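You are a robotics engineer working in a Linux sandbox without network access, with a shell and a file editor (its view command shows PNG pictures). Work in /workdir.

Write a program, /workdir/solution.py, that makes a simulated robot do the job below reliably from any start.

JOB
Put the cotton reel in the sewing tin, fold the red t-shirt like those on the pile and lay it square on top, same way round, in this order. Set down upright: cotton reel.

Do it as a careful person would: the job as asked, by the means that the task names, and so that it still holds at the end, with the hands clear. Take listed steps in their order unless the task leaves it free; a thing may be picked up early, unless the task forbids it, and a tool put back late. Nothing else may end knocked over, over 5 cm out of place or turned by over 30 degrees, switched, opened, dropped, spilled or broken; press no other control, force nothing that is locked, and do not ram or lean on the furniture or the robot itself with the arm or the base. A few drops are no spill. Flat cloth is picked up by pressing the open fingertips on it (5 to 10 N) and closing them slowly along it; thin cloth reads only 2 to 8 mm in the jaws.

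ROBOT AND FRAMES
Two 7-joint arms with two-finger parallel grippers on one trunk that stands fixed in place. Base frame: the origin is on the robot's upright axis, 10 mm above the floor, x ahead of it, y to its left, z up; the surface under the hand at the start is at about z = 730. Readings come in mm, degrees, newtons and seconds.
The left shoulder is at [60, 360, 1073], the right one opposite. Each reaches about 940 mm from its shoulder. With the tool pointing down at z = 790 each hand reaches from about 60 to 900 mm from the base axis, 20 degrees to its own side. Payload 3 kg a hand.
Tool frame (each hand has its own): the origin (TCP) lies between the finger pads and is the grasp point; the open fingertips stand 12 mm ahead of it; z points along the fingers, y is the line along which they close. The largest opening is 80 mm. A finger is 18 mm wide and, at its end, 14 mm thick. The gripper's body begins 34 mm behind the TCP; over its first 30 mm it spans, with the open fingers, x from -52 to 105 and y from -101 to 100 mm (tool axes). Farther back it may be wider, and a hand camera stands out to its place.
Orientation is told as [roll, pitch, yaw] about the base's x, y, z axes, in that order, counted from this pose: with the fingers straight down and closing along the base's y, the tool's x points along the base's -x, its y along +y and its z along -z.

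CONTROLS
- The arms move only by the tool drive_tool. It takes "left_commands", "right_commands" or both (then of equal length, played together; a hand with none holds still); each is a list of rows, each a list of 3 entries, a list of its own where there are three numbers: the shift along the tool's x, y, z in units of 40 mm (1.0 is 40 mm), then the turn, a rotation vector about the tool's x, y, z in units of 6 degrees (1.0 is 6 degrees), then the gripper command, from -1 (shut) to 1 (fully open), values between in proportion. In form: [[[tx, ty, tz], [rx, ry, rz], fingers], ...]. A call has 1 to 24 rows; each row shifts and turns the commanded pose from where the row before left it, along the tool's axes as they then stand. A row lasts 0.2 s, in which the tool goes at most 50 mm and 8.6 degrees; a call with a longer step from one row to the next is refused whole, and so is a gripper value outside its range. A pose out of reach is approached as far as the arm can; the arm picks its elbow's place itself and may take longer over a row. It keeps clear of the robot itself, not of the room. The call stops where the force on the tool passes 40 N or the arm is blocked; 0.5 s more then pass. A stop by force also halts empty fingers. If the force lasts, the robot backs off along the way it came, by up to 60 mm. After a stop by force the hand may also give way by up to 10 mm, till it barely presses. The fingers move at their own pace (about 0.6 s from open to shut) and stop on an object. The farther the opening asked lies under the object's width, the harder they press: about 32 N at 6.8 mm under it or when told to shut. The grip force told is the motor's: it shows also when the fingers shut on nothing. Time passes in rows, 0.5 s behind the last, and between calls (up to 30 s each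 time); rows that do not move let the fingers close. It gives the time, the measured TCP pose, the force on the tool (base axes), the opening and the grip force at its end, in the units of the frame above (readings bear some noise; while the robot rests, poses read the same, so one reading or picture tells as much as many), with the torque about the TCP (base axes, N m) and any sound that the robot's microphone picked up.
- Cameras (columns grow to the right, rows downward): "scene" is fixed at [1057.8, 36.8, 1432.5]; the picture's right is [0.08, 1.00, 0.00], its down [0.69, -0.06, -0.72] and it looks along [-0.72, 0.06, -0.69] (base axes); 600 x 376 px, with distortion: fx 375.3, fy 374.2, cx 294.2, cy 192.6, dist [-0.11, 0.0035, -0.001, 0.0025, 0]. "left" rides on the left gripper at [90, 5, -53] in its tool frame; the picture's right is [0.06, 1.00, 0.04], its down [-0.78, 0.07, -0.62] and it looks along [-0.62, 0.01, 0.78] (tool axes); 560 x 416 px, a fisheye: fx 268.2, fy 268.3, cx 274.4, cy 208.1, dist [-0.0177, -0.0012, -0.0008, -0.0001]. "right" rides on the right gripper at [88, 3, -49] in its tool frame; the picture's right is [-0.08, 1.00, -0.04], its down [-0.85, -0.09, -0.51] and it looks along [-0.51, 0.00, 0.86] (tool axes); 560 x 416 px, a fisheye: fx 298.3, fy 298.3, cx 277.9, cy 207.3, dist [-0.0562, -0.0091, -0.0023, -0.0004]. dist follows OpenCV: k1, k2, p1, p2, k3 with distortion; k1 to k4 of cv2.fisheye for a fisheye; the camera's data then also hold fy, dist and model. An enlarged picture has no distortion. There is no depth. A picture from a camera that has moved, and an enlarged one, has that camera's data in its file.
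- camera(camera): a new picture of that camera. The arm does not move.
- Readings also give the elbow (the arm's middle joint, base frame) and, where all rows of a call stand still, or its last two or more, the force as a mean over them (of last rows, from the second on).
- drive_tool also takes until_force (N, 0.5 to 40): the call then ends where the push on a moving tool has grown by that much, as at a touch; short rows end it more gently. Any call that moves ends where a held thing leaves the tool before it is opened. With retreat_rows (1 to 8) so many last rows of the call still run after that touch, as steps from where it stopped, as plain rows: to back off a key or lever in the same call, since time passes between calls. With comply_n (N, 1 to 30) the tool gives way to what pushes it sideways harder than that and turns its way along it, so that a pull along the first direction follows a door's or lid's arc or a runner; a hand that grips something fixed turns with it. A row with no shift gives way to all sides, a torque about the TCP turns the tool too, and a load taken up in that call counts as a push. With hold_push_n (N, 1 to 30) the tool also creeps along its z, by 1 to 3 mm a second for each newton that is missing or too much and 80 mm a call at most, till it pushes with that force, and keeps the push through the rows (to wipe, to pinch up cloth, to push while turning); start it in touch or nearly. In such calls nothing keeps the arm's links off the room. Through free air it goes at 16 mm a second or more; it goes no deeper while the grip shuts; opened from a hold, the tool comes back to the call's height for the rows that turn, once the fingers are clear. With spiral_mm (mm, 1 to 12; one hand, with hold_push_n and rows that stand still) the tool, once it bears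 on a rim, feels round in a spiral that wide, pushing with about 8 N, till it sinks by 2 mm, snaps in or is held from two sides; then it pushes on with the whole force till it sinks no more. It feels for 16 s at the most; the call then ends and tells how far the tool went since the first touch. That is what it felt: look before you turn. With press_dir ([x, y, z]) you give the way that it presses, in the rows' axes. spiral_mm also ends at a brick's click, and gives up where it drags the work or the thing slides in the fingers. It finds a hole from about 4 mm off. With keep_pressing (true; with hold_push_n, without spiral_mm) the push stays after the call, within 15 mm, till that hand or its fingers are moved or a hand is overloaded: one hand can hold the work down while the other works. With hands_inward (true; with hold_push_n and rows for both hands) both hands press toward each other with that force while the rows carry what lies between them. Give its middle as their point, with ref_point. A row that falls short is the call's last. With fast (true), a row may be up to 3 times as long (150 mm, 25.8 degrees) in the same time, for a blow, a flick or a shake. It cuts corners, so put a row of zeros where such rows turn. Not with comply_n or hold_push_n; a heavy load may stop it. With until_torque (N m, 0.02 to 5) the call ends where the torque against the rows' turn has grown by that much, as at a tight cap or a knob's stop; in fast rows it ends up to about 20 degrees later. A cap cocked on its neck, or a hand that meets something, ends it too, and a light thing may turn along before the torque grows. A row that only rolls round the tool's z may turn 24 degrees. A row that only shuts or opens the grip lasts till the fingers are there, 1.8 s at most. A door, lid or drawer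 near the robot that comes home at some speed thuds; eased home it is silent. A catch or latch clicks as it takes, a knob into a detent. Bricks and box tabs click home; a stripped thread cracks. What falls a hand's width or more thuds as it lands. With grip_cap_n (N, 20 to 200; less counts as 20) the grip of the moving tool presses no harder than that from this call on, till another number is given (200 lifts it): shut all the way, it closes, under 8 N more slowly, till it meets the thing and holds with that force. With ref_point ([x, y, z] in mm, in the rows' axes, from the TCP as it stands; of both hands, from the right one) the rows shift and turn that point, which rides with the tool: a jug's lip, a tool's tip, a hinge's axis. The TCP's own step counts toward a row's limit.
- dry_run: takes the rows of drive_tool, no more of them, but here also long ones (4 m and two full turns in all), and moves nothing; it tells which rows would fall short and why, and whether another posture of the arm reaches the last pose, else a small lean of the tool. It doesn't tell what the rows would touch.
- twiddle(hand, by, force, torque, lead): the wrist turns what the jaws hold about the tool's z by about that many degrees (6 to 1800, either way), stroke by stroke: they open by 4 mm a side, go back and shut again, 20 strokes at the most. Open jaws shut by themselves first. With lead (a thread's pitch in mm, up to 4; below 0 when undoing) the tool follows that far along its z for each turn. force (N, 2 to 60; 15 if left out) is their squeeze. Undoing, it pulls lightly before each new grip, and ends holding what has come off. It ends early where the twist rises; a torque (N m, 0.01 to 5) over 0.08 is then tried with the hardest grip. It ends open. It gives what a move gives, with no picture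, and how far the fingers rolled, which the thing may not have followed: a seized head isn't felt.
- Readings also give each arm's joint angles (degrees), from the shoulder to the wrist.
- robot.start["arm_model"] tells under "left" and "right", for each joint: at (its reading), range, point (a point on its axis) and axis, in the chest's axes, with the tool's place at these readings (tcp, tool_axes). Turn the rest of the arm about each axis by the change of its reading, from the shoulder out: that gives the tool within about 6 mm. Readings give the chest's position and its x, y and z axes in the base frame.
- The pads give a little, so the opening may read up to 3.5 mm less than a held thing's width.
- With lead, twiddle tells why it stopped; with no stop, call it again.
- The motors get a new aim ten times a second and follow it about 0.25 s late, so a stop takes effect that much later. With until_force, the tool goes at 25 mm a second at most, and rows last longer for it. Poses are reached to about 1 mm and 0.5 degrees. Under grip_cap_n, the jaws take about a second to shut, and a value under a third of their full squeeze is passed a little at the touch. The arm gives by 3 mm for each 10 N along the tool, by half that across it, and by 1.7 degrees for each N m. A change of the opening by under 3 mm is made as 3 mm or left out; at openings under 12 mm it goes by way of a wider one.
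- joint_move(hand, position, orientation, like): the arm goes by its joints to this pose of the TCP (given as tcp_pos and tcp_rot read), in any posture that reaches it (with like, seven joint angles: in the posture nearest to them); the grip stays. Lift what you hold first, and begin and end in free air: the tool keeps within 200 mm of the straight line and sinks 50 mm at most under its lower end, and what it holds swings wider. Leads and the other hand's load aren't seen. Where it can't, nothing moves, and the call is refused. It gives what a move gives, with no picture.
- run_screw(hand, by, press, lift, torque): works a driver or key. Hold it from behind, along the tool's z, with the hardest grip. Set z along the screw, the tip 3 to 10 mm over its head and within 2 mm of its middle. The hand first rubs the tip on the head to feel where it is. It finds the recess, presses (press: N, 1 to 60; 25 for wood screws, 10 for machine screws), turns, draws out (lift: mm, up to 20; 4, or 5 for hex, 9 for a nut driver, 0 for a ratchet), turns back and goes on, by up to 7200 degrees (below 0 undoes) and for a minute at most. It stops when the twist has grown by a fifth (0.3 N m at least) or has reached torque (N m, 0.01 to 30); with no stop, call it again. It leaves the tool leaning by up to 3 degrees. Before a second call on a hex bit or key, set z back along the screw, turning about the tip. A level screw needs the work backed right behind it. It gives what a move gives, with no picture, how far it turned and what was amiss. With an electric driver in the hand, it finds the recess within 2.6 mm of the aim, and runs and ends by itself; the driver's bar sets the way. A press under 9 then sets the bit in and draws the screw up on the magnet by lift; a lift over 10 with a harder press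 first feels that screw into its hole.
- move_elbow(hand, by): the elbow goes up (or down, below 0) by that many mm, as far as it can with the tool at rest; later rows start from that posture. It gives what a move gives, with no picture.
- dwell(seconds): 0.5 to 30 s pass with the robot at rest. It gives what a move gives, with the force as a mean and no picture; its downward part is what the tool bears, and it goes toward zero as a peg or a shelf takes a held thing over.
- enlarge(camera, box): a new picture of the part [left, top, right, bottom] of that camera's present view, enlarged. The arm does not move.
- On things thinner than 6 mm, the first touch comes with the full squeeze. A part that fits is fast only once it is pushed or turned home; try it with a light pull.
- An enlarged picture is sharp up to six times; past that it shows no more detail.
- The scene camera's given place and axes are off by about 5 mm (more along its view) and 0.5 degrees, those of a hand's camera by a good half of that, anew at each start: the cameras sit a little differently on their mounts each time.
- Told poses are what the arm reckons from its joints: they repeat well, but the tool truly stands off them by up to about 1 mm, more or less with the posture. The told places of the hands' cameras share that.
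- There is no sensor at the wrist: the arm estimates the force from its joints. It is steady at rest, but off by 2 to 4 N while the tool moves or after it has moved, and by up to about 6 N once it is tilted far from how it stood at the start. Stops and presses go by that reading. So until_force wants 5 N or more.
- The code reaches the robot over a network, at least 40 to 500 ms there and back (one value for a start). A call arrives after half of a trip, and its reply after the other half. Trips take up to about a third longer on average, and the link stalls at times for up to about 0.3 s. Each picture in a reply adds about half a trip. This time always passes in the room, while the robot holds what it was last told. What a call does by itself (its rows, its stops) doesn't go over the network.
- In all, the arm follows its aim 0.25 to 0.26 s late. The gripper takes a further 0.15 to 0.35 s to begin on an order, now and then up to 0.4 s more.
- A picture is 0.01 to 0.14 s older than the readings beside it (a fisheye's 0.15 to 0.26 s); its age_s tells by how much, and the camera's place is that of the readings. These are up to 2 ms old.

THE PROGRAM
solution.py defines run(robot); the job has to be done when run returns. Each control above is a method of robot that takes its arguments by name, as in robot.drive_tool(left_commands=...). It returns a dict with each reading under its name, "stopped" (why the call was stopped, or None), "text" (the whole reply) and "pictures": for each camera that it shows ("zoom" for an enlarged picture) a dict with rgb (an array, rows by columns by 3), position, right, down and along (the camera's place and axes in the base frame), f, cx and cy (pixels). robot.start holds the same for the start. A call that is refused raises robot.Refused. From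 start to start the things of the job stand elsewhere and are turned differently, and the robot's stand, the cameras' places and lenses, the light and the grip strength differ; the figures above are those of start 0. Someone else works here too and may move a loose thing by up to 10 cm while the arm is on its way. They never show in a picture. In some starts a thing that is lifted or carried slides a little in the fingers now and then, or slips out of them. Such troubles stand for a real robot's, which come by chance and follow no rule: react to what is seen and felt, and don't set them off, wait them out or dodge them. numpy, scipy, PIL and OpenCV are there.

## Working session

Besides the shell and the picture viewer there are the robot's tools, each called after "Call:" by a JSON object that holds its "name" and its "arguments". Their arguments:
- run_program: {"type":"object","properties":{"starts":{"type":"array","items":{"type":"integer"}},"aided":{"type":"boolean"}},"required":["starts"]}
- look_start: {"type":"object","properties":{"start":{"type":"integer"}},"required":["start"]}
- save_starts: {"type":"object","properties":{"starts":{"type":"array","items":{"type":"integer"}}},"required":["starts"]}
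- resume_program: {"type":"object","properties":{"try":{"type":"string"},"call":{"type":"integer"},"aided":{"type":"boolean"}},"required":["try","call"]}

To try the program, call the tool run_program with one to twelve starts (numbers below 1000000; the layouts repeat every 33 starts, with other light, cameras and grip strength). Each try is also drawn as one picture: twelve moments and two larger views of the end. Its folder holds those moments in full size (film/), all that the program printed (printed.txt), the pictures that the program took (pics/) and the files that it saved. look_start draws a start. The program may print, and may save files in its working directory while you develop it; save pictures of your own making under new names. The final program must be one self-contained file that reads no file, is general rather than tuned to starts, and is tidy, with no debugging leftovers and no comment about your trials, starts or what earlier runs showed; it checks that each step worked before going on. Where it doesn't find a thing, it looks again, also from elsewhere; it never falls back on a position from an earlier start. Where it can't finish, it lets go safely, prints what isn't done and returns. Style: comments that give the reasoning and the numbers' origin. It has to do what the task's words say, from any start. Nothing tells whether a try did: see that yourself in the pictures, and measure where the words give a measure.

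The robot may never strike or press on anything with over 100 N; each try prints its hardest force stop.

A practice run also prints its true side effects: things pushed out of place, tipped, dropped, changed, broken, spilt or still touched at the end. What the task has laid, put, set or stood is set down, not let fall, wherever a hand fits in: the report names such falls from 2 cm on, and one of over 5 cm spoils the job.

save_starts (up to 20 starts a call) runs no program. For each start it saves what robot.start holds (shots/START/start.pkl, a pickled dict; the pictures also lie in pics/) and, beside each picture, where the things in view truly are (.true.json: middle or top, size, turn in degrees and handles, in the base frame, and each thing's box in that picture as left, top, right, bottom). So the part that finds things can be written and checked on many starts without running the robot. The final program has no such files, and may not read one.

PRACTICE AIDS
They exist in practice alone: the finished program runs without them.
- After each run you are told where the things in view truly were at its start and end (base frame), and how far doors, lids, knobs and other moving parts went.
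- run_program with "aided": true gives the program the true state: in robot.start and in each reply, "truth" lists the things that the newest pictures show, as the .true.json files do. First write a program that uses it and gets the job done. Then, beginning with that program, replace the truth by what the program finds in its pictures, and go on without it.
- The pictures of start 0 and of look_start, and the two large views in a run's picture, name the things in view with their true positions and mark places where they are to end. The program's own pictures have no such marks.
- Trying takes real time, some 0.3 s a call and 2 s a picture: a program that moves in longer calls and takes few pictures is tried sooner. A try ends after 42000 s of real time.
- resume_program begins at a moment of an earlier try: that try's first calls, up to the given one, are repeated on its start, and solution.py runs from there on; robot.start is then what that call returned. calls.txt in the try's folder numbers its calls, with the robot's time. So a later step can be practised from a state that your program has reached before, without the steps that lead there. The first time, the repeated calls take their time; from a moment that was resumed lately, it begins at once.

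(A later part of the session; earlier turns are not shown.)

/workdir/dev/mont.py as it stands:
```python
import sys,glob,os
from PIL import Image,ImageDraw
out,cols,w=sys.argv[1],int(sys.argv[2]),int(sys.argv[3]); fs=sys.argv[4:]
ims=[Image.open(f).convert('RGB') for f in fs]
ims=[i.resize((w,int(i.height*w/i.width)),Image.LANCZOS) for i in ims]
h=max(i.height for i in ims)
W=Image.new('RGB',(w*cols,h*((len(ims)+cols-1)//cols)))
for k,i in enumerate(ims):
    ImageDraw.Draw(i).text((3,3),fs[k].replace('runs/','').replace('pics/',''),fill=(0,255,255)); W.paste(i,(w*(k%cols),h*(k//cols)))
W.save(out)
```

Call:
{"name": "run_program", "arguments": {"starts": [0,1,2,12,13,19,25,8], "aided": true}}

```text
start 0: the program ran to its end; ended at 242 s after 108 calls; force stops 0; side effects: shop tee is still touched; picture: runs/026_start0/film.png
truly, at the start (base frame, mm): cotton reel middle [302.0, 78.0, 756.0], turned 178.0 degrees; sewing tin top [670.0, -136.0, 735.0], turned -11.0 degrees; red t-shirt middle [649.0, 250.0, 733.0], its own corners (two of the hem, then the upper outer ends) [[392.0, 64.0, 732.0], [387.0, 428.0, 733.0], [772.0, 527.0, 733.0], [781.0, -22.0, 733.0]], the middle of its top edge [873.0, 254.0, 732.0], 100% lying open; sewing tin middle [670.0, -136.0, 757.0], turned -11.0 degrees; folded red t-shirt middle [434.0, -210.0, 782.0], turned -91.0 degrees; folded red t-shirt middle [432.0, -209.0, 761.0], turned -90.0 degrees; folded red t-shirt middle [437.0, -217.0, 741.0], turned -93.0 degrees
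truly, at the end (base frame, mm): cotton reel middle [670.0, -137.0, 760.0], turned 178.0 degrees; sewing tin top [670.0, -136.0, 735.0], turned -11.0 degrees; red t-shirt middle [477.0, 134.0, 746.0], its own corners (two of the hem, then the upper outer ends) [[357.0, 63.0, 753.0], [331.0, 145.0, 750.0], [441.0, 165.0, 735.0], [512.0, 172.0, 735.0]], the middle of its top edge [415.0, 79.0, 781.0], 31% lying open; folded red t-shirt middle [434.0, -210.0, 782.0], turned -91.0 degrees; folded red t-shirt middle [432.0, -209.0, 761.0], turned -90.0 degrees; folded red t-shirt middle [437.0, -217.0, 741.0], turned -93.0 degrees; sewing tin middle [670.0, -136.0, 757.0], turned -11.0 degrees

start 1: the program ran to its end; ended at 369 s after 144 calls; force stops 0; side effects: none; picture: runs/026_start1/film.png
truly, at the start (base frame, mm): cotton reel middle [342.0, -21.0, 769.0], turned 152.0 degrees; sewing tin top [673.0, -219.0, 749.0], turned -19.0 degrees; red t-shirt middle [579.0, 242.0, 747.0], its own corners (two of the hem, then the upper outer ends) [[337.0, 36.0, 747.0], [303.0, 399.0, 748.0], [680.0, 527.0, 748.0], [730.0, -20.0, 748.0]], the middle of its top edge [802.0, 262.0, 747.0], 100% lying open; folded red t-shirt middle [440.0, -224.0, 797.0], turned -80.0 degrees; folded red t-shirt middle [441.0, -219.0, 776.0], turned -79.0 degrees; sewing tin middle [673.0, -219.0, 770.0], turned -19.0 degrees; folded red t-shirt middle [449.0, -226.0, 755.0], turned -82.0 degrees
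truly, at the end (base frame, mm): cotton reel middle [671.0, -220.0, 773.0], turned 151.0 degrees; sewing tin top [673.0, -219.0, 749.0], turned -19.0 degrees; red t-shirt middle [333.0, -241.0, 742.0], its own corners (two of the hem, then the upper outer ends) [[532.0, -177.0, 823.0], [545.0, -260.0, 826.0], [264.0, -276.0, 651.0], [253.0, -234.0, 642.0]], the middle of its top edge [273.0, -258.0, 572.0], 37% lying open; folded red t-shirt middle [450.0, -224.0, 797.0], turned -81.0 degrees; folded red t-shirt middle [441.0, -219.0, 776.0], turned -79.0 degrees; folded red t-shirt middle [449.0, -226.0, 755.0], turned -82.0 degrees; sewing tin middle [673.0, -219.0, 770.0], turned -19.0 degrees

start 2: the program ran to its end; ended at 252 s after 112 calls; force stops 0; side effects: shop tee is still touched; picture: runs/026_start2/film.png
truly, at the start (base frame, mm): cotton reel middle [467.0, -39.0, 757.0], turned 13.0 degrees; sewing tin top [766.0, -201.0, 738.0], turned 34.0 degrees; red t-shirt middle [571.0, 245.0, 737.0], its own corners (two of the hem, then the upper outer ends) [[368.0, 1.0, 736.0], [272.0, 352.0, 737.0], [621.0, 543.0, 737.0], [766.0, 14.0, 737.0]], the middle of its top edge [787.0, 304.0, 736.0], 100% lying open; folded red t-shirt middle [491.0, -264.0, 786.0], turned -76.0 degrees; folded red t-shirt middle [491.0, -259.0, 765.0], turned -74.0 degrees; folded red t-shirt middle [500.0, -265.0, 745.0], turned -77.0 degrees; sewing tin middle [766.0, -201.0, 757.0], turned 34.0 degrees
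truly, at the end (base frame, mm): cotton reel middle [770.0, -199.0, 760.0], turned 13.0 degrees; sewing tin top [766.0, -201.0, 738.0], turned 34.0 degrees; red t-shirt middle [457.0, 51.0, 755.0], its own corners (two of the hem, then the upper outer ends) [[315.0, -26.0, 745.0], [295.0, 58.0, 746.0], [510.0, 64.0, 740.0], [491.0, 64.0, 742.0]], the middle of its top edge [405.0, 47.0, 819.0], 31% lying open; folded red t-shirt middle [491.0, -264.0, 786.0], turned -76.0 degrees; folded red t-shirt middle [491.0, -259.0, 765.0], turned -74.0 degrees; folded red t-shirt middle [500.0, -264.0, 745.0], turned -77.0 degrees; sewing tin middle [766.0, -201.0, 757.0], turned 34.0 degrees

start 12: the program ran to its end; ended at 312 s after 124 calls; force stops 0; side effects: shop tee is still touched; picture: runs/026_start12/film.png
truly, at the start (base frame, mm): cotton reel middle [262.0, -103.0, 757.0], turned -30.0 degrees; sewing tin top [695.0, -387.0, 736.0], turned -37.0 degrees; red t-shirt middle [624.0, 63.0, 735.0], its own corners (two of the hem, then the upper outer ends) [[375.0, -134.0, 734.0], [355.0, 230.0, 735.0], [735.0, 344.0, 735.0], [767.0, -203.0, 735.0]], the middle of its top edge [848.0, 76.0, 734.0], 100% lying open; sewing tin middle [695.0, -387.0, 757.0], turned -37.0 degrees; folded red t-shirt middle [371.0, -388.0, 784.0], turned -101.0 degrees; folded red t-shirt middle [368.0, -389.0, 764.0], turned -100.0 degrees; folded red t-shirt middle [373.0, -398.0, 743.0], turned -102.0 degrees
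truly, at the end (base frame, mm): cotton reel middle [696.0, -383.0, 761.0], turned -30.0 degrees; sewing tin top [695.0, -387.0, 736.0], turned -37.0 degrees; red t-shirt middle [236.0, -321.0, 835.0], its own corners (two of the hem, then the upper outer ends) [[280.0, -287.0, 1043.0], [267.0, -421.0, 1029.0], [234.0, -291.0, 738.0], [223.0, -247.0, 765.0]], the middle of its top edge [198.0, -261.0, 661.0], 15% lying open; folded red t-shirt middle [371.0, -388.0, 784.0], turned -101.0 degrees; folded red t-shirt middle [368.0, -389.0, 764.0], turned -100.0 degrees; folded red t-shirt middle [373.0, -398.0, 743.0], turned -102.0 degrees

start 13: the program ran to its end; ended at 281 s after 113 calls; force stops 0; side effects: shop tee is still touched; picture: runs/026_start13/film.png
truly, at the start (base frame, mm): cotton reel middle [302.0, 31.0, 773.0], turned 27.0 degrees; sewing tin top [666.0, -46.0, 752.0], turned 41.0 degrees; red t-shirt middle [510.0, 371.0, 750.0], its own corners (two of the hem, then the upper outer ends) [[310.0, 125.0, 750.0], [210.0, 476.0, 750.0], [557.0, 670.0, 751.0], [707.0, 142.0, 751.0]], the middle of its top edge [725.0, 433.0, 750.0], 100% lying open; folded red t-shirt middle [438.0, -116.0, 800.0], turned -82.0 degrees; sewing tin middle [666.0, -46.0, 772.0], turned 41.0 degrees; folded red t-shirt middle [438.0, -115.0, 779.0], turned -81.0 degrees; folded red t-shirt middle [443.0, -122.0, 758.0], turned -84.0 degrees
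truly, at the end (base frame, mm): cotton reel middle [666.0, -50.0, 777.0], turned 28.0 degrees; sewing tin top [666.0, -46.0, 752.0], turned 41.0 degrees; red t-shirt middle [410.0, 177.0, 755.0], its own corners (two of the hem, then the upper outer ends) [[260.0, 9.0, 763.0], [206.0, 81.0, 732.0], [522.0, 184.0, 763.0], [492.0, 277.0, 754.0]], the middle of its top edge [591.0, 248.0, 751.0], 46% lying open; sewing tin middle [666.0, -46.0, 772.0], turned 41.0 degrees; folded red t-shirt middle [438.0, -116.0, 800.0], turned -82.0 degrees; folded red t-shirt middle [438.0, -115.0, 779.0], turned -81.0 degrees; folded red t-shirt middle [443.0, -122.0, 758.0], turned -84.0 degrees

start 19: the program ran to its end; ended at 216 s after 93 calls; force stops 0; side effects: none; picture: runs/026_start19/film.png
truly, at the start (base frame, mm): cotton reel middle [502.0, -13.0, 755.0], turned -24.0 degrees; sewing tin top [744.0, -137.0, 735.0], turned -14.0 degrees; red t-shirt middle [711.0, 290.0, 733.0], its own corners (two of the hem, then the upper outer ends) [[445.0, 116.0, 732.0], [457.0, 481.0, 733.0], [846.0, 561.0, 733.0], [829.0, 12.0, 733.0]], the middle of its top edge [934.0, 283.0, 732.0], 100% lying open; folded red t-shirt middle [464.0, -189.0, 782.0], turned -103.0 degrees; folded red t-shirt middle [461.0, -190.0, 761.0], turned -101.0 degrees; folded red t-shirt middle [466.0, -199.0, 741.0], turned -104.0 degrees; sewing tin middle [744.0, -137.0, 756.0], turned -14.0 degrees
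truly, at the end (base frame, mm): cotton reel middle [744.0, -141.0, 759.0], turned -24.0 degrees; sewing tin top [744.0, -137.0, 735.0], turned -14.0 degrees; red t-shirt middle [697.0, 96.0, 737.0], its own corners (two of the hem, then the upper outer ends) [[448.0, 57.0, 746.0], [442.0, 133.0, 743.0], [813.0, 56.0, 758.0], [812.0, 141.0, 741.0]], the middle of its top edge [920.0, 93.0, 732.0], 54% lying open; sewing tin middle [744.0, -137.0, 756.0], turned -14.0 degrees; folded red t-shirt middle [464.0, -189.0, 782.0], turned -103.0 degrees; folded red t-shirt middle [461.0, -190.0, 761.0], turned -101.0 degrees; folded red t-shirt middle [466.0, -199.0, 741.0], turned -104.0 degrees

start 25: the program ran to its end; ended at 229 s after 96 calls; force stops 0; side effects: shop tee is still touched; picture: runs/026_start25/film.png
truly, at the start (base frame, mm): cotton reel middle [385.0, -105.0, 769.0], turned 5.0 degrees; sewing tin top [766.0, -247.0, 750.0], turned 14.0 degrees; red t-shirt middle [617.0, 180.0, 748.0], its own corners (two of the hem, then the upper outer ends) [[369.0, -18.0, 747.0], [346.0, 346.0, 748.0], [727.0, 462.0, 748.0], [760.0, -86.0, 748.0]], the middle of its top edge [840.0, 194.0, 747.0], 100% lying open; folded red t-shirt middle [485.0, -293.0, 797.0], turned -91.0 degrees; folded red t-shirt middle [485.0, -292.0, 776.0], turned -90.0 degrees; folded red t-shirt middle [488.0, -300.0, 756.0], turned -93.0 degrees; sewing tin middle [766.0, -247.0, 772.0], turned 14.0 degrees
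truly, at the end (base frame, mm): cotton reel middle [766.0, -247.0, 774.0], turned 5.0 degrees; sewing tin top [766.0, -247.0, 750.0], turned 14.0 degrees; red t-shirt middle [444.0, 45.0, 764.0], its own corners (two of the hem, then the upper outer ends) [[279.0, 1.0, 745.0], [293.0, 75.0, 747.0], [492.0, 39.0, 750.0], [459.0, 100.0, 759.0]], the middle of its top edge [380.0, 38.0, 819.0], 29% lying open; folded red t-shirt middle [485.0, -292.0, 776.0], turned -90.0 degrees; folded red t-shirt middle [485.0, -293.0, 797.0], turned -91.0 degrees; folded red t-shirt middle [488.0, -300.0, 756.0], turned -93.0 degrees

start 8: the program ran to its end; ended at 380 s after 138 calls; force stops 0; side effects: none; picture: runs/026_start8/film.png
truly, at the start (base frame, mm): cotton reel middle [448.0, -93.0, 762.0], turned 12.0 degrees; sewing tin top [796.0, -247.0, 743.0], turned 5.0 degrees; red t-shirt middle [593.0, 208.0, 741.0], its own corners (two of the hem, then the upper outer ends) [[333.0, 27.0, 741.0], [334.0, 391.0, 742.0], [721.0, 482.0, 742.0], [719.0, -67.0, 742.0]], the middle of its top edge [817.0, 208.0, 741.0], 100% lying open; folded red t-shirt middle [452.0, -284.0, 791.0], turned -89.0 degrees; folded red t-shirt middle [453.0, -280.0, 770.0], turned -88.0 degrees; folded red t-shirt middle [459.0, -288.0, 749.0], turned -91.0 degrees; sewing tin middle [796.0, -247.0, 766.0], turned 5.0 degrees
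truly, at the end (base frame, mm): cotton reel middle [797.0, -245.0, 766.0], turned 12.0 degrees; sewing tin top [796.0, -247.0, 743.0], turned 5.0 degrees; red t-shirt middle [362.0, -250.0, 773.0], its own corners (two of the hem, then the upper outer ends) [[564.0, -230.0, 809.0], [558.0, -338.0, 819.0], [238.0, -299.0, 662.0], [295.0, -167.0, 760.0]], the middle of its top edge [268.0, -159.0, 680.0], 36% lying open; folded red t-shirt middle [452.0, -284.0, 791.0], turned -89.0 degrees; folded red t-shirt middle [453.0, -280.0, 770.0], turned -88.0 degrees; folded red t-shirt middle [459.0, -288.0, 749.0], turned -91.0 degrees; sewing tin middle [796.0, -247.0, 766.0], turned 5.0 degrees
```

```bash
cd /workdir; cat > dev/logs.sh <<'E'
for d in /workdir/runs/$1_start*; do echo "== ${d##*start}"; grep -v "^  File\|^    [a-z~^]\|^ *[~^]\+" $d/log.txt | grep -E "${2:-.}" | tr -s ' ' | sed 's/\.\([] ]\)/\1/g; s/, /,/g' | cut -c1-${3:-220}; done
E
bash dev/logs.sh 026 | grep -v "see_shirt\|take_stock\|stow_reel\|top [67]$"
```

```text
== 0
 #5 STOP stopped in row 20 (left hand): the force on the tool changed by as much as was asked; the commanded pose now l
 #14 STOP stopped in row 18 (right hand): the force on the tool changed by as much as was asked; the commanded pose now 
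 #32 STOP stopped in row 11 (right hand): the force on the tool changed by as much as was asked; the commanded pose now 
#39-44 t88 slide [ 0 65 0]
#52-56 t114 close_on l w2.4 g31 z14 r w2.2 g29 z15
 own [[11,-31,17],[8,180,1],[389,269,2],[382,67,10]] neck [484,3,1] cor [[389,269],[8,180],[5,-104],[478,-88]] top 22
#63-70 t150 slide [ -0 -195 0]
 own [[14,-38,23],[4,175,3],[391,267,2],[385,57,10]] neck [484,-8,1] cor [[391,267],[4,175],[6,-109],[478,-99]] top 23
#78-82 t184 close_on l w2.7 g28 z14 r w2.2 g24 z14
#85-89 t202 see_strip [621 119 735] h1.1 485x209
 own [[-226,-32,19],[-231,25,11],[152,-43,13],[142,48,7]] neck [244,-14,-3] cor [[232,99],[-237,90],[-236,-103],[237,-107]] top 22
#89-94 t212 slide [-194 54 0]
#94-97 t217 see_strip [464 145 735] h17.0 426x216
 own [[-198,-54,18],[-206,29,12],[109,-50,12],[127,42,6]] neck [208,-45,-3] cor [[226,65],[-213,86],[-203,-125],[209,-105]] top 46
#101-105 t234 close_on l w2.0 g25 z16 r w2.4 g32 z17
hem 160.7 -291.3 -336.4
 #108 left h : row 16 (row 16: the arm would meet the other arm; short by 20.0 mm and 3.0 degrees) [12.5,9.9,16.6,154.8,-55.9,26.1,8.8]
eld,[(end + 235,205,15),(end + 165,165,20),(end + 100,105,25),(end + 62,60,25),
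 (end + SH_BITE + 4,36,25)])
<run_path>.Trouble: a pose was out of reach
real 1323.5
== 1
 #5 STOP stopped in row 15 (left hand): the force on the tool changed by as much as was asked; the commanded pose now l
 #14 STOP stopped in row 17 (right hand): the force on the tool changed by as much as was asked; the commanded pose now 
 #32 STOP stopped in row 11 (right hand): the force on the tool changed by as much as was asked; the commanded pose now 
#44-48 t116 close_on l w2.5 g21 z13 r w2.2 g18 z14
 own [[6,-22,16],[4,181,1],[391,269,1],[383,65,8]] neck [481,-4,1] cor [[391,269],[4,181],[-3,-84],[472,-99]] top 21
#54-61 t154 slide [ -0 -145 0]
 own [[6,-44,15],[3,181,2],[391,270,2],[381,61,9]] neck [482,-5,1] cor [[391,270],[3,181],[1,-106],[475,-100]] top 19
#70-74 t190 close_on l w2.5 g20 z14 r w2.5 g16 z15
#77-81 t209 see_strip [563 106 750] h1.5 464x202
 own [[-244,-41,11],[-244,27,13],[135,-49,14],[128,53,6]] neck [230,-6,-3] cor [[-251,92],[-248,-102],[223,-102],[221,96]] top 26
#81-86 t220 slide [-62 -49 0]
#86-89 t226 see_strip [510 66 750] h-2.9 459x202
 own [[-234,-26,12],[-220,56,13],[133,-48,10],[120,53,7]] neck [226,4,-3] cor [[-216,120],[-246,-86],[226,-92],[209,104]] top 26
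#93-97 t245 close_on l w2.9 g18 z15 r w0.0 g16 z16
#100-104 t261 close_on r w3.1 g21 z18
hem 68.3 -384.1 -406.3
#109-112 t281 see_packet [430 78 746] h174.7 232x208
 own [[114,47,14],[115,-31,15],[-46,-23,6],[2,47,7]] neck [112,1,16] cor [[118,-96],[116,110],[-109,109],[-109,-95]] top 46
#112-118 t301 slide [ 0 88 0] 200.0
#118-122 t310 see_packet [431 177 746] h-5.9 231x207
 own [[112,33,11],[111,-39,15],[-48,-29,5],[-1,37,7]] neck [108,-6,7] cor [[-113,100],[-111,-101],[113,-105],[116,99]] top 44
 #128 STOP stopped in row 18 (left hand): the held thing left the tool; the commanded pose is now the measured one
#126-132 t337 close_on l w5.2 g21 z12 r w4.5 g21 z12
#109-142 t367 lay_on_pile
 END own [[101,36,16],[102,-48,19],[-179,-23,-156],[-183,20,-165]] neck [-167,-7,-235] cor [[101,93],[-207,118],[-214,-101],[103,-107]] top 30
real 2306.7
== 12
 #5 STOP stopped in row 21 (left hand): the force on the tool changed by as much as was asked; the commanded pose now l
 #14 STOP stopped in row 19 (right hand): the force on the tool changed by as much as was asked; the commanded pose now 
 #32 STOP stopped in row 11 (right hand): the force on the tool changed by as much as was asked; the commanded pose now 
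#40-45 t104 slide [-35 94 0]
#53-55 t130 close_on l w1.8 g34 z15 r w2.2 g34 z14
 own [[14,-25,16],[7,185,1],[395,275,1],[378,37,25]] neck [482,10,1] cor [[395,275],[7,185],[0,-78],[463,-102]] top 29
#66-68 t167 close_on l w2.5 g34 z13 r w1.8 g34 z14
#71-75 t187 see_strip [568 137 737] h-0.6 482x216
 own [[-224,-39,12],[-234,33,12],[149,-41,14],[136,21,14]] neck [240,7,-3] cor [[232,112],[-239,98],[-233,-93],[225,-108]] top 20
#75-80 t198 slide [-47 -93 0]
#80-83 t203 see_strip [529 57 737] h-6.3 471x207
 own [[-221,-22,13],[-227,45,13],[148,-35,11],[127,28,13]] neck [233,24,-3] cor [[212,128],[-223,109],[-238,-72],[228,-91]] top 25
#87-91 t222 close_on l w1.8 g27 z16 r w0.0 g25 z17
#94-98 t235 close_on r w3.1 g28 z18
hem 66.7 -387.3 -416.3
#103-106 t255 see_packet [442 71 733] h169.8 238x231
 own [[106,61,18],[112,-34,10],[-87,-24,4],[7,23,4]] neck [114,-17,8] cor [[116,-101],[107,111],[-115,108],[-115,-106]] top 48
#106-112 t272 slide [0 0 0] 182.4
#112-116 t280 see_packet [431 69 733] h-22.8 239x224
 own [[109,64,18],[115,-34,8],[-84,-17,4],[14,28,4]] neck [118,-11,8] cor [[-112,112],[-111,-96],[114,-104],[113,114]] top 43
#120-122 t301 close_on l w6.5 g20 z13 r w4.9 g34 z14
 #124 STOP stopped in row 24 (left hand): the arm was blocked (arm near the other arm); the commanded pose is now the mea
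0,185,15),(-55,150,15),(10,90,12),(55,50,8)],SPLAY,12)
<run_path>.Trouble: the arm was stopped: stopped in row 24 (left hand): the arm was blocked (arm near the other arm); the commanded pose is now the measured one
real 2019.9
== 13
 #5 STOP stopped in row 14 (left hand): the force on the tool changed by as much as was asked; the commanded pose now l
 #14 STOP stopped in row 17 (right hand): the force on the tool changed by as much as was asked; the commanded pose now 
 #32 STOP stopped in row 11 (right hand): the force on the tool changed by as much as was asked; the commanded pose now 
#44-48 t110 close_on l w2.7 g23 z14 r w2.4 g19 z14
 own [[4,-26,14],[3,184,2],[385,272,0],[373,70,8]] neck [478,17,2] cor [[385,272],[3,184],[-1,-88],[473,-79]] top 20
#55-62 t152 slide [ 86 -204 0]
 own [[4,-41,16],[0,182,2],[389,272,2],[377,52,8]] neck [480,-5,2] cor [[389,272],[0,182],[-2,-102],[473,-100]] top 20
#70-74 t185 close_on l w2.7 g22 z14 r w2.1 g23 z14
#77-82 t206 see_strip [570 163 752] h13.5 479x200
 own [[-234,-36,12],[-236,25,14],[149,-44,10],[137,55,2]] neck [241,-1,-2] cor [[235,94],[-242,88],[-238,-95],[235,-97]] top 24
#82-87 t219 slide [-215 32 0]
#87-90 t224 see_strip [408 185 752] h25.9 390x197
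 own [[-209,-93,10],[-227,-7,-20],[94,-46,8],[106,53,2]] neck [194,-24,-2] cor [[211,67],[-184,65],[-198,-154],[197,-85]] top 52
#94-98 t249 close_on l w3.0 g22 z15 r w0.0 g12 z16
#101-105 t264 close_on r w0.0 g18 z17
#108-112 t279 close_on r w0.0 g13 z17
Traceback (most recent call last):
<run_path>.Trouble: the cloth could not be pinched up
real 1834.1
== 19
 #5 STOP stopped in row 21 (left hand): the force on the tool changed by as much as was asked; the commanded pose now l
 #14 STOP stopped in row 17 (right hand): the force on the tool changed by as much as was asked; the commanded pose now 
 #39 STOP stopped in row 11 (right hand): the force on the tool changed by as much as was asked; the commanded pose now 
#46-51 t106 slide [ 0 35 0]
#59-63 t138 close_on l w2.2 g19 z15 r w2.5 g22 z14
 own [[9,-46,16],[7,186,1],[390,273,2],[372,54,17]] neck [480,8,1] cor [[390,273],[7,186],[4,-105],[477,-77]] top 28
#70-77 t177 slide [ -11 -215 0]
 own [[8,-49,16],[2,184,2],[391,271,3],[372,46,16]] neck [481,-5,1] cor [[391,271],[2,184],[3,-108],[476,-91]] top 27
#85-89 t208 close_on l w2.5 g21 z14 r w1.5 g19 z15
 #93 right n: row 3 (row 3: the arm would meet the other arm; short by 14.0 mm and 6.0 degrees) [0.5,43.1,44.3,118.3,-41.8,27.1,-110.0]
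ay([600,470 * side,self.table + 150]),-90 * side))
<run_path>.Trouble: a pose was out of reach
real 1015.1
== 2
 #5 STOP stopped in row 18 (left hand): the force on the tool changed by as much as was asked; the commanded pose now l
 #14 STOP stopped in row 18 (right hand): the force on the tool changed by as much as was asked; the commanded pose now 
 #32 STOP stopped in row 10 (right hand): the force on the tool changed by as much as was asked; the commanded pose now 
#44-48 t101 close_on l w2.5 g20 z14 r w2.5 g20 z14
 own [[5,-18,10],[0,178,2],[389,268,2],[384,50,10]] neck [478,-7,0] cor [[389,268],[0,178],[-7,-78],[474,-93]] top 26
#54-60 t135 slide [ -0 -175 0]
 own [[5,-23,10],[-2,178,2],[387,269,2],[380,52,10]] neck [477,-8,0] cor [[387,269],[-2,178],[-8,-84],[468,-100]] top 20
#67-71 t169 close_on l w2.8 g21 z14 r w0.0 g11 z14
#74-78 t182 close_on r w2.5 g19 z14
#81-86 t202 see_strip [550 67 740] h10.2 481x206
 own [[-235,-47,6],[-239,37,10],[140,-48,6],[139,50,4]] neck [237,-9,-4] cor [[230,94],[-243,96],[-241,-108],[231,-102]] top 20
#86-91 t211 slide [-95 -12 0]
#91-94 t216 see_strip [483 58 740] h10.8 436x207
 own [[-240,-49,-26],[-244,43,-26],[114,-50,6],[115,51,4]] neck [213,-9,-4] cor [[206,94],[-235,98],[-241,-110],[206,-102]] top 20
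#98-102 t233 close_on l w2.2 g21 z16 r w0.0 g16 z16
#105-109 t246 close_on r w2.2 g19 z15
hem 97.7 -352.2 -382.4
 #112 STOP stopped in row 14 (left hand): the arm was blocked (arm near the other arm); the commanded pose is now the mea
 #112 left h : row 14 (row 14: the arm would meet the other arm; short by 11.0 mm and 1.0 degrees) [20.9,7.3,16.7,153.3,-60.3,24.6,14.9]
 #112 right n: row 14 (row 14: the arm would meet the other arm; short by 11.0 mm and 1.0 degrees) [34.5,14.5,6.6,143.5,-55.2,17.9,-7.5]
 (end + SH_BITE + 4,36,25)])
<run_path>.Trouble: the arm was stopped: stopped in row 14 (left hand): the arm was blocked (arm near the other arm); the commanded pose is now the measured one
real 1764.3
== 25
 #5 STOP stopped in row 14 (left hand): the force on the tool changed by as much as was asked; the commanded pose now l
 #14 STOP stopped in row 18 (right hand): the force on the tool changed by as much as was asked; the commanded pose now 
 #32 STOP stopped in row 12 (right hand): the force on the tool changed by as much as was asked; the commanded pose now 
#44-48 t106 close_on l w2.2 g24 z15 r w1.9 g31 z13
 own [[7,-34,23],[7,182,2],[393,269,3],[378,67,27]] neck [485,-6,1] cor [[393,269],[7,182],[2,-100],[486,-82]] top 30
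#59-63 t150 close_on l w2.5 g29 z14 r w0.0 g13 z15
#66-70 t168 close_on r w2.5 g24 z15
#73-77 t187 see_strip [590 184 750] h6.0 483x201
 own [[-233,-37,19],[-225,30,11],[153,-49,12],[134,56,20]] neck [241,-17,-3] cor [[236,86],[-235,96],[-239,-102],[240,-94]] top 33
#77-82 t198 slide [-109 -152 0]
#82-85 t203 see_strip [518 45 750] h0.3 417x201
 own [[-246,-31,-42],[-236,41,-31],[121,-49,12],[97,57,19]] neck [209,-9,-3] cor [[196,94],[-229,104],[-236,-94],[210,-89]] top 31
#89-93 t222 close_on l w2.1 g24 z15 r w1.9 g27 z16
hem 78.7 -373.3 -422.5
 #96 left h : row 15 (row 15: the arm would meet the other arm; short by 11.0 mm and 1.0 degrees) [15.5,6.9,19.9,154.8,-57.5,21.0,0.1]
 #96 right n: row 15 (row 15: the arm would meet the other arm; short by 9.0 mm and 1.0 degrees) [18.0,15.1,28.1,144.0,-64.0,28.4,13.5]
eld,[(end + 235,205,15),(end + 165,165,20),(end + 100,105,25),(end + 62,60,25),
 (end + SH_BITE + 4,36,25)])
<run_path>.Trouble: a pose was out of reach
real 1548.2
== 8
 #5 STOP stopped in row 17 (left hand): the force on the tool changed by as much as was asked; the commanded pose now l
 #14 STOP stopped in row 18 (right hand): the force on the tool changed by as much as was asked; the commanded pose now 
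 #32 STOP stopped in row 12 (right hand): the force on the tool changed by as much as was asked; the commanded pose now 
 own [[-2,-179,1],[-2,186,1],[385,277,1],[384,-272,1]] neck [481,3,1] cor [[385,277],[-2,186],[-2,-179],[384,-272]] top 5
#44-48 t124 close_on l w2.5 g30 z14 r w2.5 g23 z14
 own [[2,-23,19],[-1,185,1],[387,273,0],[375,71,8]] neck [472,23,1] cor [[387,273],[-1,185],[-6,-77],[460,-81]] top 21
#54-61 t162 slide [ -0 -65 0]
 own [[7,-38,24],[-1,184,1],[390,274,1],[377,44,10]] neck [472,-5,1] cor [[390,274],[-1,184],[-6,-92],[457,-109]] top 24
#70-74 t200 close_on l w2.5 g26 z14 r w1.9 g24 z14
#77-81 t220 see_strip [570 144 744] h-0.5 471x198
 own [[-228,-37,20],[-238,21,9],[138,-41,5],[137,47,4]] neck [234,4,-3] cor [[228,100],[-246,81],[-236,-92],[224,-101]] top 23
#81-86 t232 slide [-59 -82 0]
#86-89 t237 see_strip [523 77 744] h-5.8 457x197
 own [[-227,-24,20],[-220,52,8],[134,-39,5],[124,50,4]] neck [226,19,-3] cor [[-211,112],[-244,-77],[226,-87],[208,112]] top 21
#93-97 t266 close_on l w2.8 g24 z14 r w0.0 g9 z16
#100-102 t276 close_on r w3.7 g30 z15
hem 56.2 -391.5 -405.7
#107-110 t297 see_packet [430 86 740] h172.9 232x210
 own [[116,47,19],[118,-38,11],[-110,-25,11],[8,24,4]] neck [97,-24,11] cor [[120,-100],[121,101],[-99,108],[-115,-102]] top 48
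#110-116 t316 slide [0 0 0] 192.2
#116-120 t325 see_packet [430 84 740] h-26.6 235x202
 own [[111,46,19],[116,-42,12],[-111,-21,10],[2,22,4]] neck [94,-23,7] cor [[-102,104],[-117,-97],[115,-104],[114,103]] top 46
#124-126 t347 close_on l w6.8 g17 z13 r w6.2 g15 z12
#107-136 t378 lay_on_pile
 END own [[114,58,9],[109,-50,19],[-212,-14,-138],[-156,119,-40]] neck [-183,127,-120] cor [[-175,205],[-229,-68],[104,-99],[119,95]] top 41
real 2396.9
```

```bash
cd /workdir && python3 dev/mont.py /tmp/m.png 4 400 $(for s in 1 8; do ls runs/026_start$s/pics/*.png | tail -8 | head -8; done) $(ls runs/026_start12/pics/*.png | tail -4)
```

```text
(no output)
```

View /tmp/m.png

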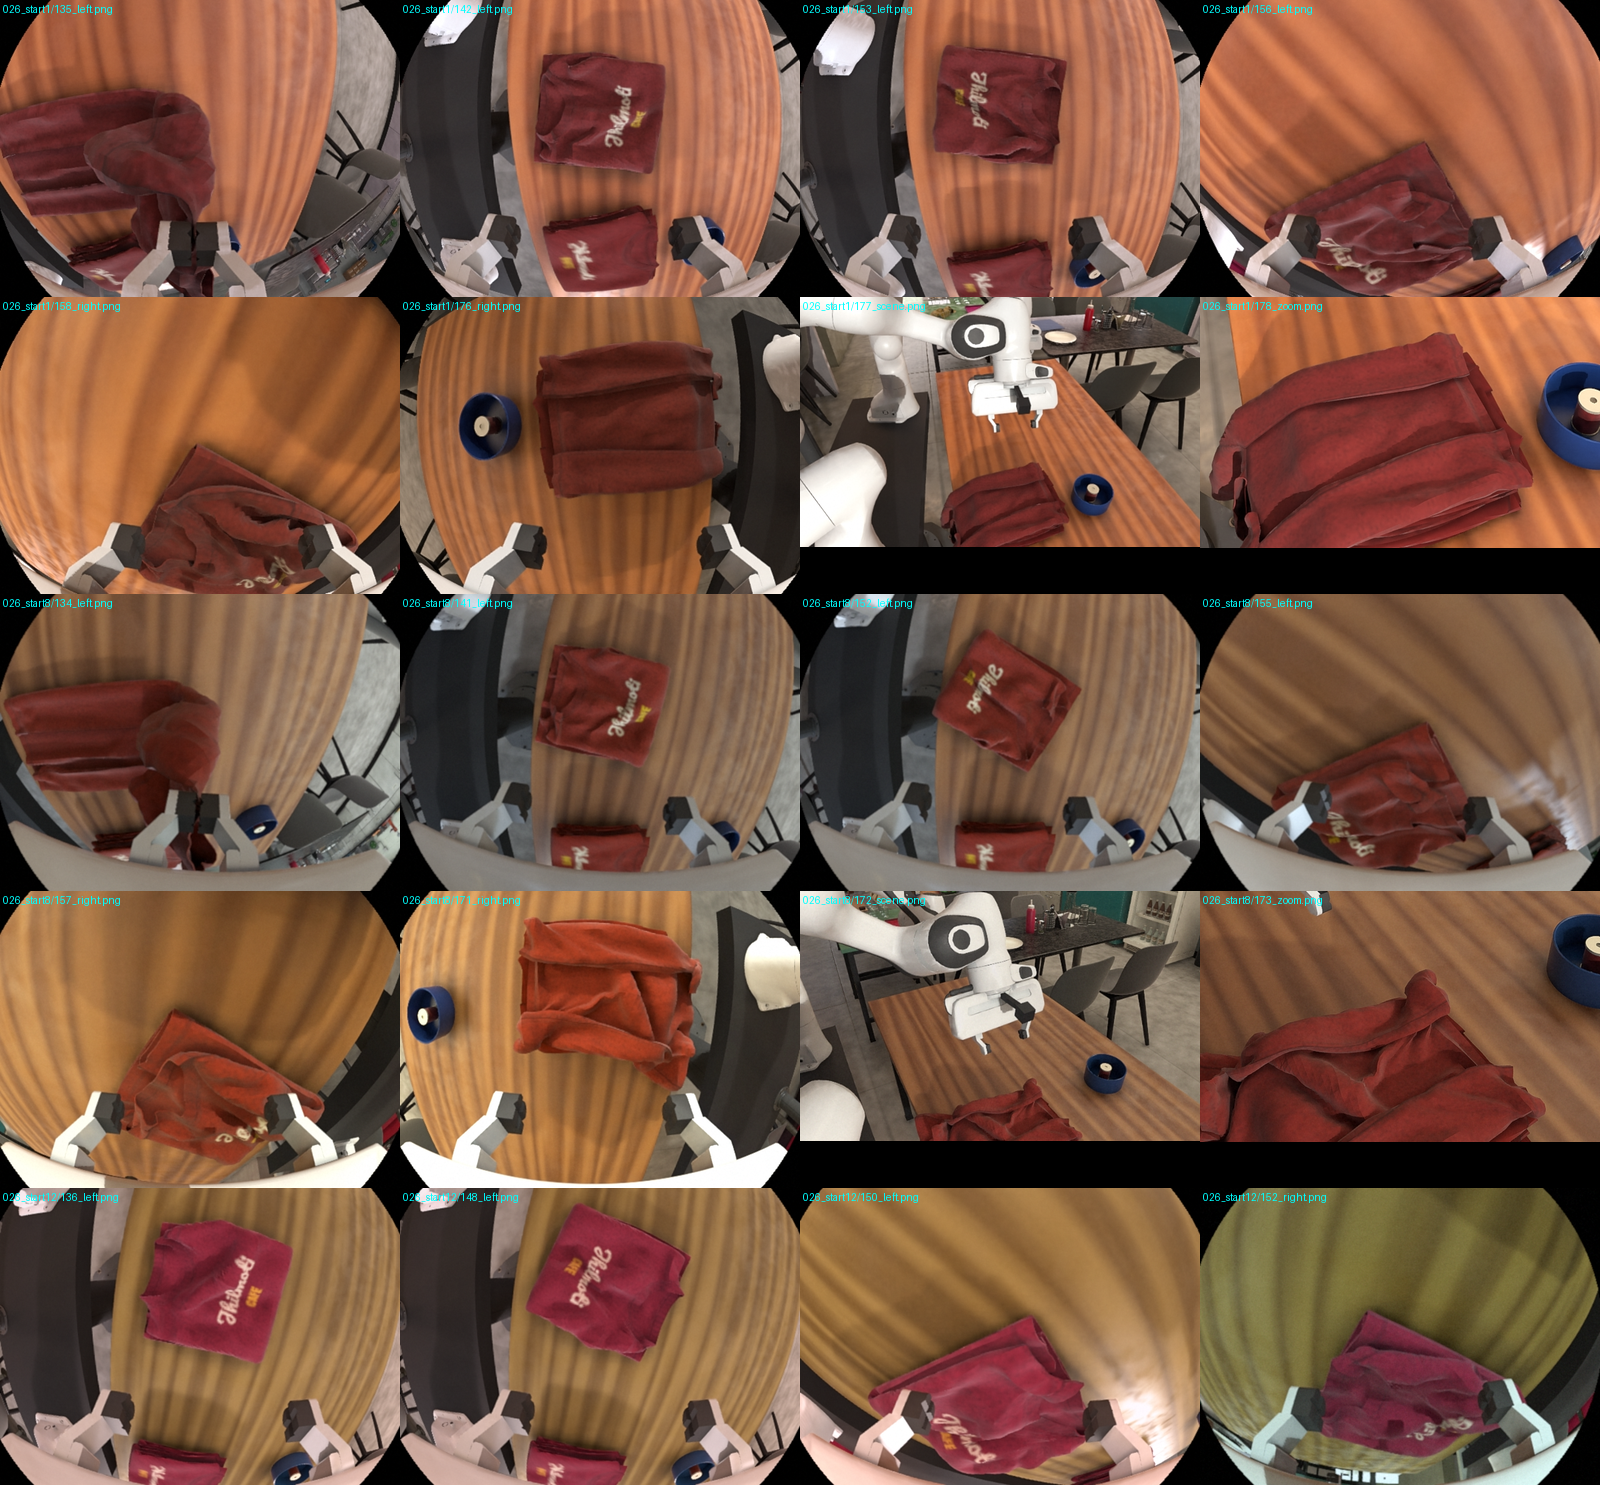

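```bash
cd /workdir && for s in 1 2 8 12 13 25; do echo $s $(ls runs/026_start$s/pics | grep right.png | tail -n +11 | tr '\n' ' '); done
```

```text
1 092_right.png 120_right.png 128_right.png 158_right.png 176_right.png
2 087_right.png 095_right.png 124_right.png 132_right.png
8 093_right.png 121_right.png 129_right.png 157_right.png 171_right.png
12 088_right.png 114_right.png 122_right.png 152_right.png
13 092_right.png 120_right.png 129_right.png 137_right.png
25 078_right.png 087_right.png 114_right.png
```

```bash
cd /workdir && R=runs/026_start; python3 dev/mont.py /tmp/m.png 4 400 ${R}1/pics/12{0,8}_right.png ${R}2/pics/{124,132}_right.png ${R}8/pics/12{1,9}_right.png ${R}12/pics/{114,122}_right.png ${R}2/pics/0{87,95}_right.png ${R}25/pics/0{78,87}_right.png $(ls ${R}0/pics/*left.png | tail -4 | head -2) $(ls ${R}13/pics/*left.png | tail -3 | head -2)
```

```text
(no output)
```

View /tmp/m.png

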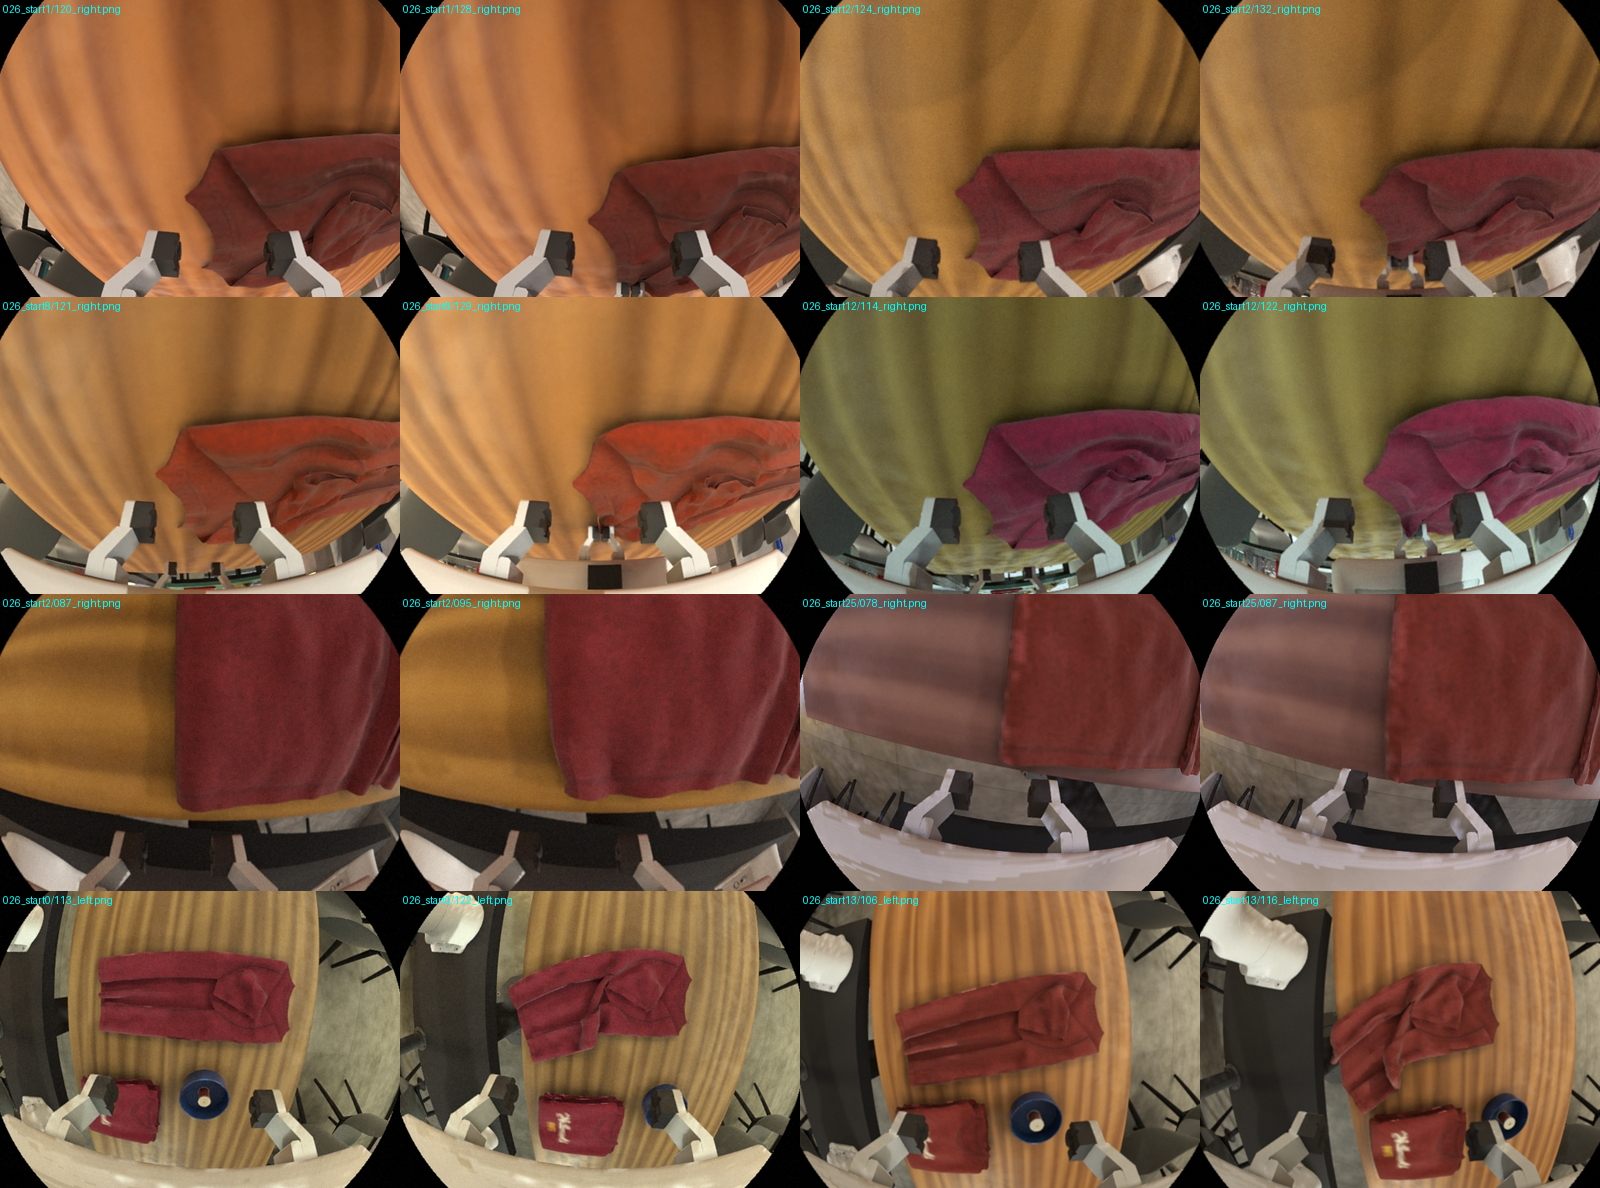

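```bash
cd /workdir && grep -n -i "flip" dev/f1.py dev/e*.py | cut -c1-200; sed -n '/^def scoop/,$p' dev/f1.py | cut -c1-230 | head -70
```

```text
dev/e11.py:4:def flip(b,F,cL,mode,bite=22,aL=440):
dev/e11.py:21:    flip(b,F,20,'high' if n<33 else 'mid',aL=440 if n%33 else 415)
dev/e11.py:22:    rise(b,S,100); b.go('right',V(420,-250,b.Z+250),rpy(0,0,90)); b.go('left',F(220,-90,420),rpy(0,22,0),80); b.cam('left'); tell(b,F,'flipped')
def scoop(b,g,push=8,h0=28,n=14,hs=7.5,wmin=12,lean=None):
    """g: hand -> (inner point, dir to edge, opening, R)"""
    def pose(h,c,w):
        p,d,w0,R=g[h]; th=np.degrees(np.arcsin(hs/(max(w,wmin)+14))); T=rot(np.cross(UP,d),th)
        return c+T@(d*max(w,wmin)/2+UP*12),T@R
    b.via({h:[(*pose(h,p+UP*z,w),w) for z in(60,h0,h0-12)] for h,(p,d,w,R) in g.items()})
    b.still({h:[g[h][2]]*5 for h in g},hold_push_n=push)
    b.info('pre',g)
    paths={}
    for h,(p,d,w,R) in g.items():
        c=b.pose(h)[0]-pose(h,0*UP,w)[0]
        paths[h]=[(*pose(h,c,w*(1-np.clip((i-1.5)/n,0,1))),w*max(0,1-i/n)) for i in range(1,n+3)]
    b.play(paths,hold_push_n=push); b.info('pinched',g)
def squeeze(b,g,push=7,h0=18,n=12,w=80):
    b.via({h:[(p+UP*z,R,w) for z in(80,h0+12,h0)] for h,(p,R) in g.items()}); b.info('pre',g)
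    b.play({h:[(*b.pose(h),w)]*5+[(b.pose(h)[0]+b.pose(h)[1][:,0]*.3*(i%2),b.pose(h)[1],w*max(0,1-i/n)) for i in range(1,n+3)] for h in g},hold_push_n=push); b.still({h:[0] for h in g}); b.info('squeezed',g)
S={'right':-1,'left':1}
def RR(F,s,t=0,l=0,y=0): return rot(F.v,t)@rot(UP,-s*y)@rot(F.u,-s*l)@rpy(0,0,F.yaw-90*s)
def stretch(h,p,R):
    d=p-207*R[:,2]-V(60,360*S[h],1073); a=d@R[:,2]; return np.hypot(np.sqrt(d@d-a*a)-88,a)
def both(b,F,pts,c0,step=25,**kw):
    w={h:[(F(u,s*c0,z),RR(F,s,*o),None) for u,z,*o in pts] for h,s in S.items()}
    print('stretch',[[int(stretch(h,p,R)) for p,R,_ in w[h]] for h in S])
    return b.via(w,step=step,**kw)
def rise(b,hs,dz=80): b.via({h:[(b.pose(h)[0]+UP*dz,None,None)] for h in hs})
def collar_corners(b,F):
    s=b.truth['red t-shirt']; C=np.array(s['corners']); C=C[np.argsort(np.linalg.norm(C-s['neck'],axis=1))][:2]; C[:,2]=b.Z
    C=C[np.argsort(C@F.v)]; return {'right':C[0],'left':C[1]}
def shoulders(b,F,bite):
    C=collar_corners(b,F)
    pinch(b,{h:(C[h]-bite*F.u-s*15*F.v,F.u,bite+26,RR(F,s)) for h,s in S.items()},h0=20,n=10)
    b.cam('left'); b.cam('right')
    m=(b.pose('left')[0]+b.pose('right')[0])/2; m[2]=b.Z
    return Frame(m,F.u),np.linalg.norm(b.pose('left')[0]-b.pose('right')[0])/2
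def spin(b,to,yaw):
    b.cam('scene'); F=packet_frame(b); dy=-((F.yaw-yaw)%360)
    b.go('right',V(420,-300,b.Z+250),rpy(0,0,45))
    slide(b,{'left':(F(0,0),rpy(0,0,(F.yaw+90)%180-90+20))},{'left':(V(*(to-F.o)[:2],0),dy-25)},h0=35)
    b.go('left',b.pose('left')[0]+UP*220); b.cam('left'); F=packet_frame(b); tell(b,F,'spun %.0f'%F.yaw); return F
```

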